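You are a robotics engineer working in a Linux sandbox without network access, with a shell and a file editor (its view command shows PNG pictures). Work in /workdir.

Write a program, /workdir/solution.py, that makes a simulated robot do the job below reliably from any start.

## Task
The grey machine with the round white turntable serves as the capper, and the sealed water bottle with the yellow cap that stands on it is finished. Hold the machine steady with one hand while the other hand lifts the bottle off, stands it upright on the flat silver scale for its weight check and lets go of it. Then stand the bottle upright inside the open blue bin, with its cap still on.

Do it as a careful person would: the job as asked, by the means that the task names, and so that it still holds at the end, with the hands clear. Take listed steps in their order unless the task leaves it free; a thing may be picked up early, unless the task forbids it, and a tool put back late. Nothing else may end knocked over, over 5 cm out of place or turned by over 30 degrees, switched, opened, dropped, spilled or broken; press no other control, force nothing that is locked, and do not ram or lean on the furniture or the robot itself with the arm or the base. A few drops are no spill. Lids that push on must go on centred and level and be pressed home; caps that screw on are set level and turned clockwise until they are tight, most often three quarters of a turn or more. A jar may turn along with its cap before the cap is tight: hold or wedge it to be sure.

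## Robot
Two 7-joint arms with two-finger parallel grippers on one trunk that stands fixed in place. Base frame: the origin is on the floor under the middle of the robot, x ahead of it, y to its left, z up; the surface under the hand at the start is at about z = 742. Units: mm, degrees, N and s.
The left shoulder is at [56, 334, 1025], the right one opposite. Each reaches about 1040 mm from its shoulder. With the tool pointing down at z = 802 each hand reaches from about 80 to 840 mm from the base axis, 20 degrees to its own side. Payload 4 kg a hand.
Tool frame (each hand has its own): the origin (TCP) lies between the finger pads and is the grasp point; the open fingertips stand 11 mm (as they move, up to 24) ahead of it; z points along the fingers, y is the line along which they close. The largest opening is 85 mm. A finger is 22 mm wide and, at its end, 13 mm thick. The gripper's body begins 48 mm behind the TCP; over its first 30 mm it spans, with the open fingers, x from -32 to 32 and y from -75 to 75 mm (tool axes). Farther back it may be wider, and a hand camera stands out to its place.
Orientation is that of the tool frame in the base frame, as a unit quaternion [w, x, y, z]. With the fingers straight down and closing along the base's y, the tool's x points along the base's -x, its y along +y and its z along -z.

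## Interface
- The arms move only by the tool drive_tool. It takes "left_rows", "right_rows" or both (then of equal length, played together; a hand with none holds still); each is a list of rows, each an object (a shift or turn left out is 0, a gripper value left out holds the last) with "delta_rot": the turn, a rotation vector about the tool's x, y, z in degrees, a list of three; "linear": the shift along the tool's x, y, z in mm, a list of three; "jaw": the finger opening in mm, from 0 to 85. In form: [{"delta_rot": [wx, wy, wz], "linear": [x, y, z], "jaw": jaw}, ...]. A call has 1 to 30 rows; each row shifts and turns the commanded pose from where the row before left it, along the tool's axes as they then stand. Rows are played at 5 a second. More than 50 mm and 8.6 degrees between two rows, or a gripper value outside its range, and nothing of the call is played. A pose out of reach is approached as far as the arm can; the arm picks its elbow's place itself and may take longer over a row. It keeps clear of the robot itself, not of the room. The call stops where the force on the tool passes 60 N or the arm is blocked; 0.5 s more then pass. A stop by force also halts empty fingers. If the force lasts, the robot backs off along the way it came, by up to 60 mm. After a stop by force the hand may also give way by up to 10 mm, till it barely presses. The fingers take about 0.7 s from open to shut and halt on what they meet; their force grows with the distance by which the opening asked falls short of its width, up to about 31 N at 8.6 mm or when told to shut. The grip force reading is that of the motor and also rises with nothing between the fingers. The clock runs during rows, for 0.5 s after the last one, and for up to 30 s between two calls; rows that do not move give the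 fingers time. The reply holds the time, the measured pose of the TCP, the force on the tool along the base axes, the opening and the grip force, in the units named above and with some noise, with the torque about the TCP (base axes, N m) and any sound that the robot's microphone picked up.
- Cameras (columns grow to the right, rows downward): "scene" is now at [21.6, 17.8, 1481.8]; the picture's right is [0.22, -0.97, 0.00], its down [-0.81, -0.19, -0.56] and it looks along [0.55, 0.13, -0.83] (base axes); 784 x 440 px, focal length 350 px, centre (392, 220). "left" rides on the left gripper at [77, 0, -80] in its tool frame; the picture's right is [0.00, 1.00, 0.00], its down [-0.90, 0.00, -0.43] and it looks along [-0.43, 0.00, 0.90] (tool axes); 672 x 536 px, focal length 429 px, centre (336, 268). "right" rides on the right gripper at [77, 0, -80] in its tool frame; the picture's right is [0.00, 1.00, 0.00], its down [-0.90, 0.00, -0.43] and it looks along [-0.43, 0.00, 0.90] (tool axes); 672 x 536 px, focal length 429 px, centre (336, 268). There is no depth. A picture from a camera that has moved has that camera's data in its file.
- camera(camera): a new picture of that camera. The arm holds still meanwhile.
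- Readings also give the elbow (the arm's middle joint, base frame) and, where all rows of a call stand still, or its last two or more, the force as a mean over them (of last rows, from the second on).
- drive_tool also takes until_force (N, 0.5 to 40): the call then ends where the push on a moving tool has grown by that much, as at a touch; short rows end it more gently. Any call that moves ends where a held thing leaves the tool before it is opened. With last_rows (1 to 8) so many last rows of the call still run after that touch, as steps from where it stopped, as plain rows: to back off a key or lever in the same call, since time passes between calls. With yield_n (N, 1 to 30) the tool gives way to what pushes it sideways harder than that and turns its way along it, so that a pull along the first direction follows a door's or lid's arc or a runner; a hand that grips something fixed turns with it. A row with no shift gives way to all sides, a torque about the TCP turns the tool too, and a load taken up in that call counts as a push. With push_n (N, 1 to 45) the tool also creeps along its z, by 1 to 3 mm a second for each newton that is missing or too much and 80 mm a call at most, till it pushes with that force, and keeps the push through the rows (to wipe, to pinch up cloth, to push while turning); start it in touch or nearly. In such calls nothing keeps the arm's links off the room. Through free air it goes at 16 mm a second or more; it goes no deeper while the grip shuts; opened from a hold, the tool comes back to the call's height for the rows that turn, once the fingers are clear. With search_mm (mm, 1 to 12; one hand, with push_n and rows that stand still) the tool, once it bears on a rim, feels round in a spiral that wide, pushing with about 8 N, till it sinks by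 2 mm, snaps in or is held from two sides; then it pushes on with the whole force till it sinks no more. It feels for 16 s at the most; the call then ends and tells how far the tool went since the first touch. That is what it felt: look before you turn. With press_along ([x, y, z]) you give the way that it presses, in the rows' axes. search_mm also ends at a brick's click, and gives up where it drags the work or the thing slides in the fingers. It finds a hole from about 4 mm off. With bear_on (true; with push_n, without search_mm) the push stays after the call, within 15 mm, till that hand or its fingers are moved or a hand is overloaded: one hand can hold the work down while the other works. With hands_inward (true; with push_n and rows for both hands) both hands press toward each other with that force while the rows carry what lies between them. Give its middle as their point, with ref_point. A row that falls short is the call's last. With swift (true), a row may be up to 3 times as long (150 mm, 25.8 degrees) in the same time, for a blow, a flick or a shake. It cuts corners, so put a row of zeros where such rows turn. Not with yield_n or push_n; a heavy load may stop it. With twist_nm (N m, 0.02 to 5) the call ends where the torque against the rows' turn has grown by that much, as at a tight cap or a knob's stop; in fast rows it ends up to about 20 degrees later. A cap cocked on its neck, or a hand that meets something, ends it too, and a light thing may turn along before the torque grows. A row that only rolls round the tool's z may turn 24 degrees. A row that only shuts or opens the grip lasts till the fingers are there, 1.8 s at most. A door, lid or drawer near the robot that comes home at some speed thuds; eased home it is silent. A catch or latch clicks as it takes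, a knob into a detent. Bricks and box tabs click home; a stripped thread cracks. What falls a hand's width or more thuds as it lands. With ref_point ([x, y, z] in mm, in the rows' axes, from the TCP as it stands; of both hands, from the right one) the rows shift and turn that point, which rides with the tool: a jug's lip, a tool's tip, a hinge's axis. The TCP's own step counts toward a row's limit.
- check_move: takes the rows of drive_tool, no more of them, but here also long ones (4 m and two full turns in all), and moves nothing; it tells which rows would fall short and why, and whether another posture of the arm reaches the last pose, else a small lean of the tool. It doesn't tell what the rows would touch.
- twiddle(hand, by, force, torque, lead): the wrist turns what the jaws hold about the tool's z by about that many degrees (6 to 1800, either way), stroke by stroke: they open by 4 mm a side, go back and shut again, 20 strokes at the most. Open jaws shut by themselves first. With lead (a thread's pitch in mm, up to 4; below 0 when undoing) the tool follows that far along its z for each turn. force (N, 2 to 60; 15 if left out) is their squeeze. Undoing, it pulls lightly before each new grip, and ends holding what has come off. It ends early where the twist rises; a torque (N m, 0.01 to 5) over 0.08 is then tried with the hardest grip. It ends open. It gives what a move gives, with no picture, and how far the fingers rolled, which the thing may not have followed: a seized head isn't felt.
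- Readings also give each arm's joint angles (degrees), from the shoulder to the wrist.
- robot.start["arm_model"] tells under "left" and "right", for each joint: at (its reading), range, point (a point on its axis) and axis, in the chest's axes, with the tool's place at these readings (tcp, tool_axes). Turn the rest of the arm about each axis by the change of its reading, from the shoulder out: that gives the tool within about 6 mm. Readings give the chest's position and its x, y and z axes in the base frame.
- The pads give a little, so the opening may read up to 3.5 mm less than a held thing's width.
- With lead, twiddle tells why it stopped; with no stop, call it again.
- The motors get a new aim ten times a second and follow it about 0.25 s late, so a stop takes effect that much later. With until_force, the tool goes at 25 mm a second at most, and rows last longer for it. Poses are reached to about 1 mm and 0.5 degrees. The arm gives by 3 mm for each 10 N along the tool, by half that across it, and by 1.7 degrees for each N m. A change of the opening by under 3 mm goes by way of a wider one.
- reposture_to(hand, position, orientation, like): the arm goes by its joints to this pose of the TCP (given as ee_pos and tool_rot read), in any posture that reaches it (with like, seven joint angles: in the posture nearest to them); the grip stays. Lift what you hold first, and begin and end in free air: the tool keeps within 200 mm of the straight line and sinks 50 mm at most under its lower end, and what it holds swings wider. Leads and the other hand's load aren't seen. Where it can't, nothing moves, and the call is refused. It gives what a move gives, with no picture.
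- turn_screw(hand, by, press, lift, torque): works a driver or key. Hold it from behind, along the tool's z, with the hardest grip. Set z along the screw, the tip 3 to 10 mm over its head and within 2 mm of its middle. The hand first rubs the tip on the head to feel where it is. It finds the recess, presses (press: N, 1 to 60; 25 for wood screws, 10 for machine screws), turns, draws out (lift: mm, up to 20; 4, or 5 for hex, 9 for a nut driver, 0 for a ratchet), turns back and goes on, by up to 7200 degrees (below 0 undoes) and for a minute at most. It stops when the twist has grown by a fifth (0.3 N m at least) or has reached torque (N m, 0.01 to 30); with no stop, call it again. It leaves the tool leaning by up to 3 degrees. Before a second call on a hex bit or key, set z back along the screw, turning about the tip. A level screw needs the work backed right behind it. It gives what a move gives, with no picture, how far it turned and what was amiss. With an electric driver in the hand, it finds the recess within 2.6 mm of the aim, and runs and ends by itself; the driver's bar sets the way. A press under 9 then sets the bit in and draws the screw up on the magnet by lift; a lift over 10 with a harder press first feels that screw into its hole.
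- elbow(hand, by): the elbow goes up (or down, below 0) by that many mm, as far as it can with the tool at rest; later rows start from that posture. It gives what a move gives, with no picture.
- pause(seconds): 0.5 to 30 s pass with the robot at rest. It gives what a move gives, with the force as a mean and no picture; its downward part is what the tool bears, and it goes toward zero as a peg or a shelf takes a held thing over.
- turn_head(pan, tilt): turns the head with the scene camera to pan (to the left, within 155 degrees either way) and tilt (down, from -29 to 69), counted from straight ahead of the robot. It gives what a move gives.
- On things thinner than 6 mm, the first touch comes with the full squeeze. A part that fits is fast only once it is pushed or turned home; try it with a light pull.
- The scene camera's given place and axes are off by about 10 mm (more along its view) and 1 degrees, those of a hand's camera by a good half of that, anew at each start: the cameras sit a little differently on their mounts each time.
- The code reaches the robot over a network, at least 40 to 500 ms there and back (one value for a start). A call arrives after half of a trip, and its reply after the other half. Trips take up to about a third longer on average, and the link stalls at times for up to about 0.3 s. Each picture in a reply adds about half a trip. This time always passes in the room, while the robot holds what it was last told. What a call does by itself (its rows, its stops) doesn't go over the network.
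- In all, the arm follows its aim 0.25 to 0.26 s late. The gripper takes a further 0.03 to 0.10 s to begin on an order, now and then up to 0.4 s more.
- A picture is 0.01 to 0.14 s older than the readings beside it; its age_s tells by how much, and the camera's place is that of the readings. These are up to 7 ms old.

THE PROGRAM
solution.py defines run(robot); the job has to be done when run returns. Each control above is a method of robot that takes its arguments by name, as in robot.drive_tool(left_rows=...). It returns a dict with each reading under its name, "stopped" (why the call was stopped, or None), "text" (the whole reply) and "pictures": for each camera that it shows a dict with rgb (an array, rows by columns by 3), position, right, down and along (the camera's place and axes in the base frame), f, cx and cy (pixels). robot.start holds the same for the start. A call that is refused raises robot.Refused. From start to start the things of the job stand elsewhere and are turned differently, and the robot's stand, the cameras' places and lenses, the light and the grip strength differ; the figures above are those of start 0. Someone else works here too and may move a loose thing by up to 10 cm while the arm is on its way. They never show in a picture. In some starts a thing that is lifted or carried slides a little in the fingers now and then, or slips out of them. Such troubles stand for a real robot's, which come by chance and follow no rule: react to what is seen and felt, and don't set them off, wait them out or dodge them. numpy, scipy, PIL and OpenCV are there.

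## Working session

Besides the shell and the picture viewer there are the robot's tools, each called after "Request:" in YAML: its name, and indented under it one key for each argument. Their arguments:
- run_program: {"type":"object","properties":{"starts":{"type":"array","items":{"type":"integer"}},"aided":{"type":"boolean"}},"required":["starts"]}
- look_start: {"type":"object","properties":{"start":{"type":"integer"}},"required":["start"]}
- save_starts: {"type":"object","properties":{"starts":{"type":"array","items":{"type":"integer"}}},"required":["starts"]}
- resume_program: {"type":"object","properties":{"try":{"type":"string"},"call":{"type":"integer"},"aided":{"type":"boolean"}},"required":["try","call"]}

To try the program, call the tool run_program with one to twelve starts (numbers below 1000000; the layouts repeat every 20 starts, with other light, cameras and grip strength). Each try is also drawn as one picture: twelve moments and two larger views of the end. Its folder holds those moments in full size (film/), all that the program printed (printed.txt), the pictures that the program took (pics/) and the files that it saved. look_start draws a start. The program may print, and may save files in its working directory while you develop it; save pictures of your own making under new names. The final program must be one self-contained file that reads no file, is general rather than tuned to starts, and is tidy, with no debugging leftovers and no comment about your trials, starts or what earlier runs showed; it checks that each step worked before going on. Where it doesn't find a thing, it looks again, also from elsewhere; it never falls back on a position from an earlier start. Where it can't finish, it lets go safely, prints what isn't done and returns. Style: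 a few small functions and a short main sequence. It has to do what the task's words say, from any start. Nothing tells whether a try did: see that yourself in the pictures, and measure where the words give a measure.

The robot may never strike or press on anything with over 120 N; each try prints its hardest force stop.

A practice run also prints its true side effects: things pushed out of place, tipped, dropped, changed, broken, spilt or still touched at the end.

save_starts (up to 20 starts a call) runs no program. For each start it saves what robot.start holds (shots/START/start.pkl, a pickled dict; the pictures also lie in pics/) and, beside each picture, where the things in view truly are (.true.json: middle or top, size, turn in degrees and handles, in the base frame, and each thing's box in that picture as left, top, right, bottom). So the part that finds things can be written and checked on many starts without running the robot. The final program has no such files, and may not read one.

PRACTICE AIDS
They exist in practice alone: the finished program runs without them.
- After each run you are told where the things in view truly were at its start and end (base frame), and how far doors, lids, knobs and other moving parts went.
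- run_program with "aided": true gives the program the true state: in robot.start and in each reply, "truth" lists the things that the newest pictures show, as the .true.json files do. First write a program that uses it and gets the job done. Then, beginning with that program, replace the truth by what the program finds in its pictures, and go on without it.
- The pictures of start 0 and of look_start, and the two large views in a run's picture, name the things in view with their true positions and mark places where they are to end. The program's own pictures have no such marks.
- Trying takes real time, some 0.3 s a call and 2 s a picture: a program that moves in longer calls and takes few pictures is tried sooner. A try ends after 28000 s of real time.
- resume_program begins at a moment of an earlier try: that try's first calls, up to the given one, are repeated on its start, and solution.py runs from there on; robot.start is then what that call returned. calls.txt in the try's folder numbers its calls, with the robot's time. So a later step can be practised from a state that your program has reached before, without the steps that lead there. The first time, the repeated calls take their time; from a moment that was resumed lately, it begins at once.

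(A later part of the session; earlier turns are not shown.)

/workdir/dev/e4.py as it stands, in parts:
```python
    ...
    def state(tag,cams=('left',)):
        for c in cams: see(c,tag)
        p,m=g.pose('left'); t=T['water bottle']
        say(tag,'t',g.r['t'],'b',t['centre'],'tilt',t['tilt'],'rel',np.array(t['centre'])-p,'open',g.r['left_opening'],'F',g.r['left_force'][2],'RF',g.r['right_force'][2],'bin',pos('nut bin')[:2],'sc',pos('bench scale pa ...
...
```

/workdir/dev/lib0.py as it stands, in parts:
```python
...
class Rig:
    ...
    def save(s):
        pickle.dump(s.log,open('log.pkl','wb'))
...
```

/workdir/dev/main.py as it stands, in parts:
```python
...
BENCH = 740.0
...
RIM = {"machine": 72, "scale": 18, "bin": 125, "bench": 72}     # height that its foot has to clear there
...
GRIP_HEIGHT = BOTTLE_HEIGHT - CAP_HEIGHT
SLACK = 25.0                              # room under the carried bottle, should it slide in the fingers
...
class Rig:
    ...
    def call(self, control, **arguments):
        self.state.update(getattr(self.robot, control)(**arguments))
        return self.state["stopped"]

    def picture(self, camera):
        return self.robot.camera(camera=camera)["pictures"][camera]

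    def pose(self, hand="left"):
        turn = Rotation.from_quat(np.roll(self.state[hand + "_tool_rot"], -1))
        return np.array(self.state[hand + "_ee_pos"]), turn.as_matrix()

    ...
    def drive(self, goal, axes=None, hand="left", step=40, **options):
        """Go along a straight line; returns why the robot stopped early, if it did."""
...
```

View /workdir/runs/015_start10168/film.png

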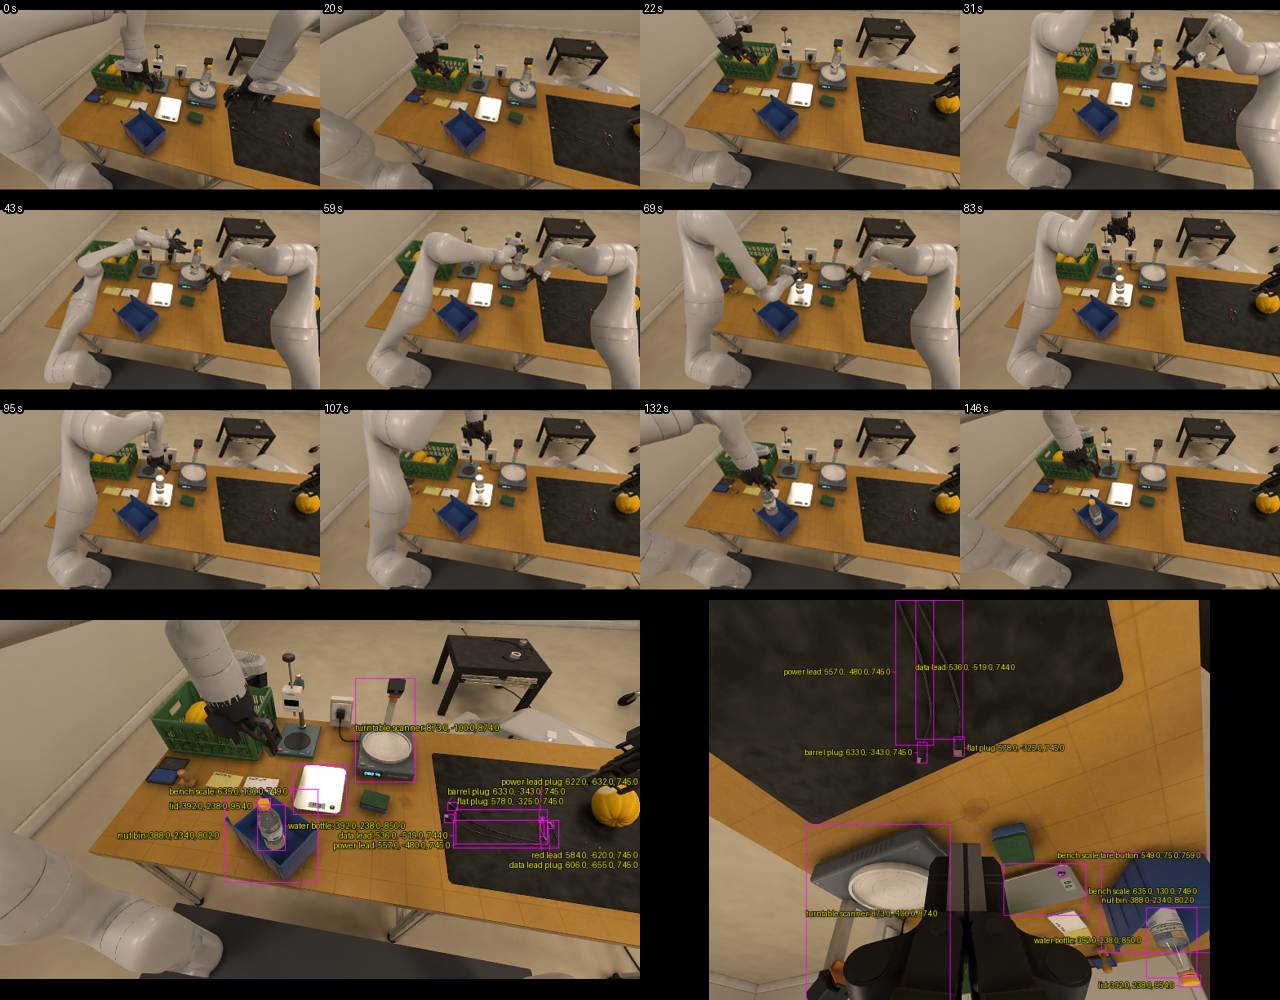

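```bash
cd /workdir/runs/015_start10168 && ls . pics film && cat calls.txt | cut -c1-220 && cat printed.txt
```

```text
.:
calls.txt
film
film.png
pics
printed.txt
solution.py

film:
00_0s.png
01_20s.png
02_22s.png
03_31s.png
04_43s.png
05_59s.png
06_69s.png
07_83s.png
08_95s.png
09_107s.png
10_132s.png
11_146s.png

pics:
000_left.json
000_left.png
000_right.json
000_right.png
000_scene.json
000_scene.png
006_scene.json
006_scene.png
007_scene.json
007_scene.png
008_scene.json
008_scene.png
010_left.json
010_left.png
011_scene.json
011_scene.png
014_right.json
014_right.png
021_left.json
021_left.png
024_left.json
024_left.png
026_left.json
026_left.png
030_left.json
030_left.png
032_left.json
032_left.png
040_scene.json
040_scene.png
047_left.json
047_left.png
048_left.json
048_left.png
053_scene.json
053_scene.png
055_left.json
055_left.png
057_left.json
057_left.png
060_left.json
060_left.png
062_left.json
062_left.png
064_left.json
064_left.png
078_left.json
078_left.png
081_left.json
081_left.png
083_left.json
083_left.png
085_left.json
085_left.png
087_left.json
087_left.png
096_left.json
096_left.png
098_left.json
098_left.png
104_left.json
104_left.png
105_left.json
105_left.png
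1 12.3 s reposture_to
2 19.8 s reposture_to
3 21.1 s turn_head
4 21.3 s camera
5 21.9 s camera
6 22.5 s camera
7 25.4 s drive_tool
8 25.5 s camera
9 26.1 s camera
10 28.2 s drive_tool
11 31.1 s drive_tool
12 31.3 s camera
13 33.1 s drive_tool
14 36.1 s drive_tool
15 37.8 s drive_tool
16 40.1 s drive_tool
17 40.3 s camera
18 42.9 s drive_tool
19 43.1 s camera
20 46.2 s drive_tool
21 46.4 s camera
22 48.2 s pause
23 49.5 s drive_tool
24 49.7 s camera
25 51.3 s drive_tool
26 51.5 s camera
27 53.3 s pause
28 54.8 s drive_tool
29 57.1 s drive_tool
30 58.8 s pause
31 62.2 s drive_tool
32 62.4 s camera
33 67.2 s drive_tool
34 68.7 s drive_tool
35 70.1 s drive_tool
36 74.0 s drive_tool
37 74.2 s camera
38 74.5 s camera
39 77.5 s pause
40 79.0 s drive_tool
41 82.7 s drive_tool
42 82.8 s camera
43 84.1 s drive_tool
44 84.3 s camera
45 86.7 s drive_tool
46 86.8 s camera
47 89.1 s drive_tool
48 89.2 s camera
49 90.9 s drive_tool
50 91.1 s camera
51 93.0 s drive_tool
52 93.1 s camera
53 95.0 s pause
54 97.0 s drive_tool
55 98.5 s drive_tool
56 100.1 s pause
57 102.2 s drive_tool
58 103.9 s drive_tool
59 105.4 s drive_tool
60 106.5 s drive_tool
61 109.3 s reposture_to
62 111.7 s drive_tool
63 111.9 s camera
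64 114.2 s drive_tool
65 114.4 s camera
66 116.7 s drive_tool
67 116.8 s camera
68 118.3 s drive_tool
69 118.5 s camera
70 120.1 s drive_tool
71 120.3 s camera
72 122.2 s pause
73 123.6 s drive_tool
74 125.1 s drive_tool
75 126.8 s pause
76 128.7 s drive_tool
77 131.8 s drive_tool
78 131.9 s camera
79 133.3 s drive_tool
80 133.5 s camera
81 140.7 s drive_tool
82 142.1 s drive_tool
83 143.6 s drive_tool
84 144.9 s drive_tool
85 145.1 s camera
86 145.5 s camera
On the way to the bin: the bottle slipped out of the fingers.
Done: the bottle was weighed and stands in the bin.
```

```bash
cd /workdir/runs/015_start10168 && python3 -c "
from PIL import Image
n=['pics/055_left.png','pics/062_left.png','pics/064_left.png','pics/078_left.png','pics/085_left.png','pics/087_left.png']
ims=[Image.open(x).resize((504,402)) for x in n]
W=Image.new('RGB',(504*3,402*2))
for i,m in enumerate(ims): W.paste(m,((i%3)*504,(i//3)*402))
W.save('/workdir/dev/slip_10168.png')
"; cat /workdir/dev/wrap.py; ls /workdir/dev; cat /workdir/dev/fault.py
```

```text
import pickle as _pk, time as _tm
_run = run
class _Log:
    def __init__(s, robot): s._r=robot; s.start=robot.start; s.Refused=robot.Refused; s.log=[]; s.last=dict(robot.start)
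    def __getattr__(s, n):
        def f(**k):
            r=getattr(s._r,n)(**k); s.last={**s.last,**r}; s.log.append((n,k,s.last)); return r
        return f
_out=[]
def _trace(obj,name):
    fn=getattr(obj,name) if not isinstance(obj,dict) else obj[name]
    def g(*a,**k):
        r=fn(*a,**k); rig=a[0]
        with np.printoptions(precision=1,suppress=True):
            T={t['name']:t for t in rig.robot.last.get('truth',[])}
            extra=''
            if name=='locate':
                t=T.get({'machine':'turntable scanner','scale':'bench scale','bin':'nut bin'}[a[1]],{})
                extra=f"{rig.places.get(a[1])} true {t.get('centre')} {t.get('yaw')}"
            if name in('see_cap','sight_cap','find_bottle','carry','lower'): extra=f"cap {rig.cap} true {T.get('lid',{}).get('centre')} tcp {rig.pose()[0]}"
            _out.append(f"{rig.state['t']} #{len(rig.robot.log)} {name}{a[1:]} -> {r} {extra}".replace('array','').replace('np.float64','').replace('np.int64',''))
        return r
    if isinstance(obj,dict): obj[name]=g
    else: setattr(obj,name,g)
for _n in ('locate','see_cap','force'): _trace(Rig,_n)
for _n in ('sight_cap','find_bottle','carry','lower','pick_bottle'): _trace(globals(),_n)
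def run(robot):
    L=_Log(robot)
    try: _run(L)
    finally:
        _pk.dump(L.log,open('log.pkl','wb')); open('out.txt','w').write('\n'.join(_out)+'\n')
a.png
b.png
col.py
data.py
e1.py
e2.py
e3.py
e4.py
fault.py
h.png
k2.py
k3.py
kin.py
lib0.py
m0.png
m1.png
m2.png
m3.png
main.py
main_v1.py
mont.py
rep.py
slip_10168.png
t2.py
tab.py
tv.py
vis.py
wrap.py


# fault injection for development only (aided runs); the scenario is chosen by the bin's true place
_LAY={(383,469):'drop_platter',(303,353):'drop_midway',(388,234):'drop_scale',(298,208):'drop_bin',
      (384,124):'moved',(349,79):'rim',(355,319):'slide',(299,288):'blind',(334,351):'drop_midway2'}
_F={'s':None,'n':set()}
def _once(k):
    if k in _F['n']: return False
    _F['n'].add(k); print('FAULT',k); return True
def _drop(rig):
    rig.call('drive_tool',left_rows=[{'jaw':50}]); rig.call('pause',seconds=1); rig.state['left_opening']=0
    rig.held=False; raise Trouble('the bottle slipped out of the fingers')
_survey=survey
def survey(rig):
    T={t['name']:t for t in rig.robot.start['truth']}; t=T.get('nut bin') or T['parts bin']; c=np.array((t.get('centre') or t.get('top'))[:2])
    _F['s']=_LAY[min(_LAY,key=lambda k:np.linalg.norm(c-k))]; print('scenario',_F['s'])
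    _survey(rig)
    if _F['s']=='moved':
        for n,d in (('machine',[-50,70]),): rig.places[n]=(rig.places[n][0]+d,rig.places[n][1])
_loc=Rig.locate
def _locate(rig,name,camera):
    if _F['s']=='blind' and camera=='scene': return False
    r=_loc(rig,name,camera)
    if _F['s']=='rim' and name=='bin' and 'rimdone' not in _F['n']:
        rig.places[name]=(rig.places[name][0]+[0,60],rig.places[name][1])
    return r
Rig.locate=_locate
_lower=lower
def lower(rig,level):
    r=_lower(rig,level)
    if level<750: _F['n'].add('rimdone')
    return r
_find=find_bottle
def find_bottle(rig):
    _find(rig)
    if _F['s']=='moved' and rig.support(rig.cap)=='machine' and _once('cap1'): rig.cap=rig.cap+[-40,45,0]
_pick=pick_bottle
def pick_bottle(rig):
    on=rig.support(rig.cap)
    if _F['s']=='moved' and on=='scale' and _once('cap2'): rig.cap=rig.cap+[-50,30,0]
    p=_pick(rig)
    if _F['s']=='drop_platter' and _once('drop'): _drop(rig)
    if _F['s']=='drop_scale' and on=='scale' and _once('drop'): _drop(rig)
    if _F['s']=='moved':
        n,d=('scale',[-60,70]) if on=='machine' else ('bin',[70,70])
        if _once(n): rig.places[n]=(rig.places[n][0]+d,rig.places[n][1])
    return p
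_carry=carry
def carry(rig,spot,height,pitch):
    if (_F['s']=='drop_midway' or (_F['s']=='drop_midway2' and height>1060)) and _once('drop'):
        _carry(rig,rig.pose()[0][:2]*0.4+0.6*spot,height,pitch); _drop(rig)
    _carry(rig,spot,height,pitch)
    if _F['s']=='drop_bin' and height>1060 and _once('drop'): _drop(rig)
_grip=Rig.grip
def _g(rig,opening,hand='left'):
    if _F['s']=='slide' and hand=='left' and opening==0:
        z=rig.pose()[0]; rig.drive(z+12*UP); _grip(rig,opening,hand); print('gripped high')
    else: _grip(rig,opening,hand)
Rig.grip=_g
```

View /workdir/dev/slip_10168.png

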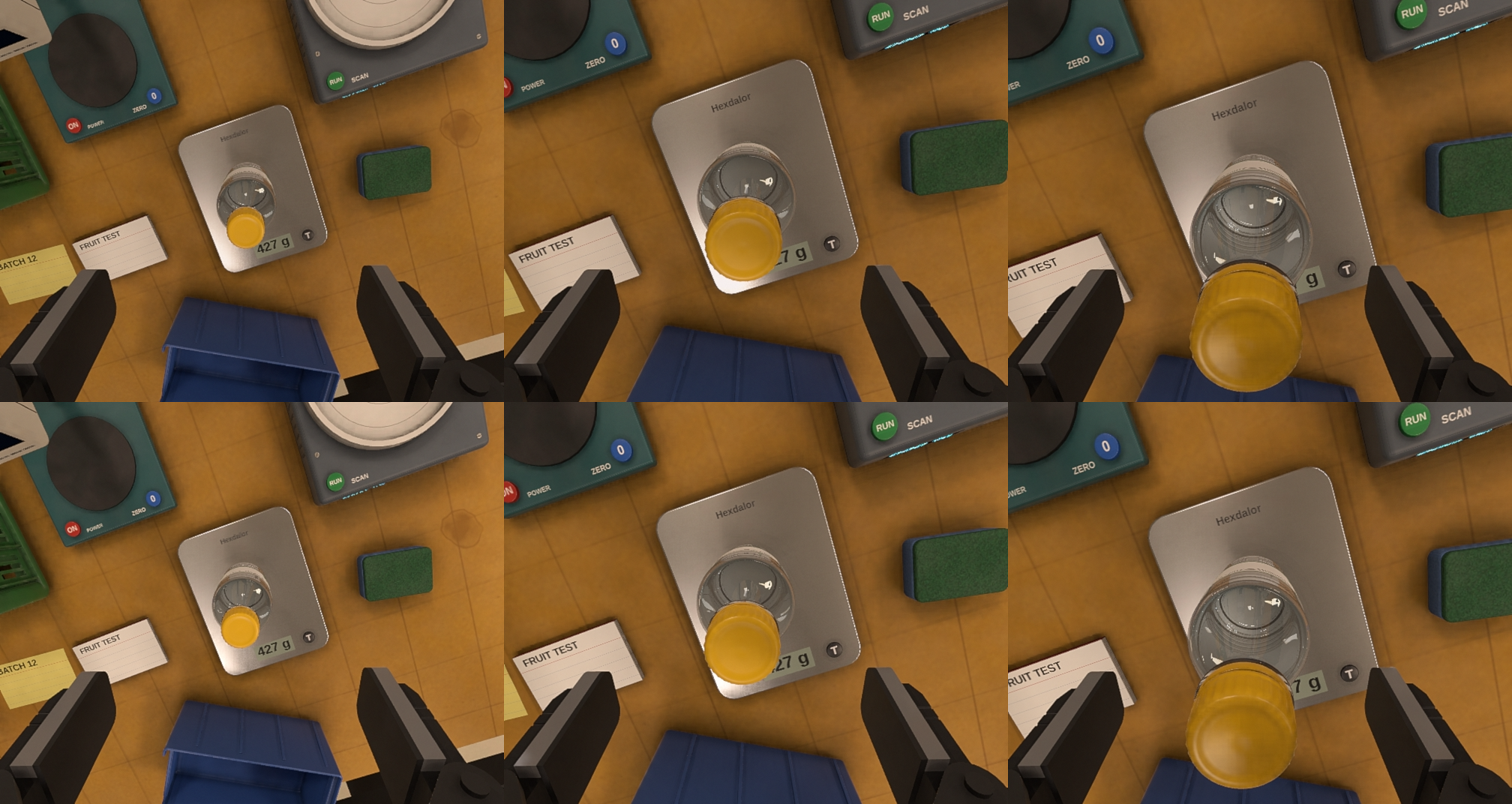

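```bash
cd /workdir && cat > dev/probe.py <<'EOF'


def run(robot):
    rig = Rig(robot)
    print(robot.start['text'])
    here = rig.pose()[0]
    try:
        rig.drive(np.r_[here[:2], BENCH + RIM["bin"] + SLACK + GRIP_HEIGHT], step=25)
    finally:
        print(rig.state['text'])
    rig.call('pause', seconds=1)
    print(rig.state['text'])
    rig.picture('left'); rig.picture('scene')
EOF
cat dev/main.py dev/probe.py > solution.py
```

```text
(no output)
```

Request:
resume_program:
  try: "runs/015_start10168"
  call: 56

```text
start 10168: the program ran to its end; ended at 102 s after 4 calls; force stops 0; side effects: none; picture: runs/016_start10168/film.png
truly, at the start (base frame, mm): turntable scanner middle [873.0, -100.0, 874.0], turned 180.0 degrees; water bottle middle [860.0, -100.0, 906.0], turned 180.0 degrees; bench scale pan top [653.0, 130.0, 758.0], turned -90.0 degrees; parts bin top [388.0, 234.0, 744.0], turned 150.0 degrees; nut bin middle [388.0, 234.0, 802.0], turned 150.0 degrees; bench sponge middle [600.0, -70.0, 756.0]; bench scale tare button middle [549.0, 75.0, 759.0], slid to -0.0 (shut 0.0, open 2.0); flat plug middle [578.0, -325.0, 745.0], turned -124.0 degrees; bench scale middle [635.0, 130.0, 749.0], turned -90.0 degrees; barrel plug middle [633.0, -343.0, 745.0], turned -138.0 degrees
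truly, at the end (base frame, mm): turntable scanner middle [873.0, -100.0, 874.0], turned 180.0 degrees; water bottle middle [656.0, 133.0, 864.0], turned -170.0 degrees; bench scale pan top [653.0, 130.0, 758.0], turned -90.0 degrees; parts bin top [388.0, 234.0, 744.0], turned 150.0 degrees; lid middle [656.0, 133.0, 968.0], turned -170.0 degrees; gauge plunger middle [875.0, 275.0, 1063.0], slid to -0.0 (shut 0.0, open 85.0); bench scale middle [635.0, 130.0, 749.0], turned -90.0 degrees; data lead middle [536.0, -519.0, 744.0]; power lead middle [557.0, -480.0, 745.0]; scanner run key middle [747.0, -14.0, 791.0], slid to -0.0 (shut 0.0, open 2.0); bench scale tare button middle [549.0, 75.0, 759.0], slid to -0.0 (shut 0.0, open 2.0); gauge zero key middle [809.0, 215.0, 761.0], slid to -0.0 (shut 0.0, open 2.0); red lead middle [584.0, -620.0, 745.0]; flat plug middle [578.0, -325.0, 745.0], turned -124.0 degrees; force gauge middle [895.0, 275.0, 871.0], turned 180.0 degrees; barrel plug middle [633.0, -343.0, 745.0], turned -138.0 degrees
truly, parts that move: bench scale tare button slides from 0 (shut) to 2 (open) mm: -0 at the start, -0 to -0 on the way, -0 at the end; gauge plunger slides from 0 (shut) to 85 (open) mm: -0 at the start, -0 to -0 on the way, -0 at the end; scanner run key slides from 0 (shut) to 2 (open) mm: -0 at the start, -0 to -0 on the way, -0 at the end; scanner platter turns from 0 (shut) to 360 (open) degrees: -0 at the start, -0 to -0 on the way, 0 at the end; lens flap turns from 0 (shut) to 120 (open) degrees: 0 at the start, 0 to 0.5 on the way, 0.5 at the end; gauge zero key slides from 0 (shut) to 2 (open) mm: -0 at the start, -0 to -0 on the way, -0 at the end; gauge power key slides from 0 (shut) to 2 (open) mm: -0 at the start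, -0 to -0 on the way, -0 at the end
t: 97.7
left_ee_pos: [654.9, 137.6, 982.6]
left_tool_rot: [0.012, 0.983, -0.153, 0.1]
left_force: [-0.3, -0.2, -4.6]
left_mean force: [-0.12, 0.07, -4.12]
left_torque: [-0.02, -0.01, 0.02]
left_opening: 30.6
left_grip_force: 24.9
left_joint angles: [25.9, 37.9, 15.5, 66.0, -10.6, 65.8, 6.6]
left_elbow: [294.1, 223.4, 1357.2]
right_ee_pos: [483.1, -482.6, 1082.1]
right_tool_rot: [0.148, -0.494, 0.853, 0.087]
right_force: [-0.4, -0.6, 0.5]
right_mean force: [-0.3, -0.16, 0.02]
right_torque: [-0.01, 0.0, 0.0]
right_opening: 0.0
right_grip_force: 20.1
right_joint angles: [-25.0, 18.6, 12.1, 80.9, -23.6, 84.2, -80.2]
right_elbow: [180.4, -393.3, 1425.3]
chest position: [0.1, -0.0, 1024.5]
chest axes: [[1.0, 0.0, -0.0001], [0.0, 1.0, 0.0], [0.0001, 0.0, 1.0]]
head pan, tilt: [10.1, 52.0]
t: 99.8
left_ee_pos: [654.1, 136.7, 1093.7]
left_tool_rot: [0.012, 0.983, -0.153, 0.1]
left_force: [0.4, -0.5, -0.2]
left_torque: [0.0, -0.01, 0.03]
left_opening: 0.1
left_grip_force: 20.4
left_joint angles: [24.5, 36.5, 15.5, 47.8, -9.8, 85.0, 4.7]
left_elbow: [290.3, 230.2, 1361.6]
right_ee_pos: [483.0, -482.7, 1082.2]
right_tool_rot: [0.148, -0.494, 0.853, 0.087]
right_force: [-0.2, 0.4, -0.2]
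right_torque: [-0.01, 0.0, 0.04]
right_opening: 0.0
right_grip_force: 20.4
right_joint angles: [-25.0, 18.6, 12.1, 80.8, -23.6, 84.2, -80.2]
right_elbow: [180.4, -393.3, 1425.3]
left joints allow a turn about the tool's z of: [180.0, -190.0]
chest position: [0.0, -0.0, 1024.5]
chest axes: [[1.0, 0.0, 0.0], [0.0, 1.0, 0.0], [0.0, 0.0, 1.0]]
head pan, tilt: [10.1, 52.0]
stopped in row 5 (left hand): the held thing left the tool; the commanded pose is now the measured one
t: 101.4
left_ee_pos: [654.1, 136.6, 1093.4]
left_tool_rot: [0.012, 0.983, -0.153, 0.1]
left_force: [0.1, -0.3, 0.7]
left_mean force: [0.11, 0.03, -0.03]
left_torque: [0.0, -0.02, 0.03]
left_opening: 0.1
left_grip_force: 20.2
left_joint angles: [24.5, 36.5, 15.5, 47.9, -9.8, 84.9, 4.7]
left_elbow: [290.3, 230.2, 1361.6]
right_ee_pos: [483.0, -482.7, 1082.2]
right_tool_rot: [0.148, -0.494, 0.853, 0.087]
right_force: [-0.5, 0.0, -0.2]
right_mean force: [-0.02, -0.14, -0.05]
right_torque: [0.01, -0.03, -0.03]
right_opening: 0.0
right_grip_force: 20.1
right_joint angles: [-25.0, 18.6, 12.1, 80.9, -23.6, 84.2, -80.2]
right_elbow: [180.4, -393.3, 1425.3]
chest position: [0.0, -0.0, 1024.5]
chest axes: [[1.0, 0.0, 0.0], [0.0, 1.0, 0.0], [0.0, 0.0, 1.0]]
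head pan, tilt: [10.1, 52.0]
```

```bash
cd /workdir && cp dev/main.py solution.py
```

```text
(no output)
```

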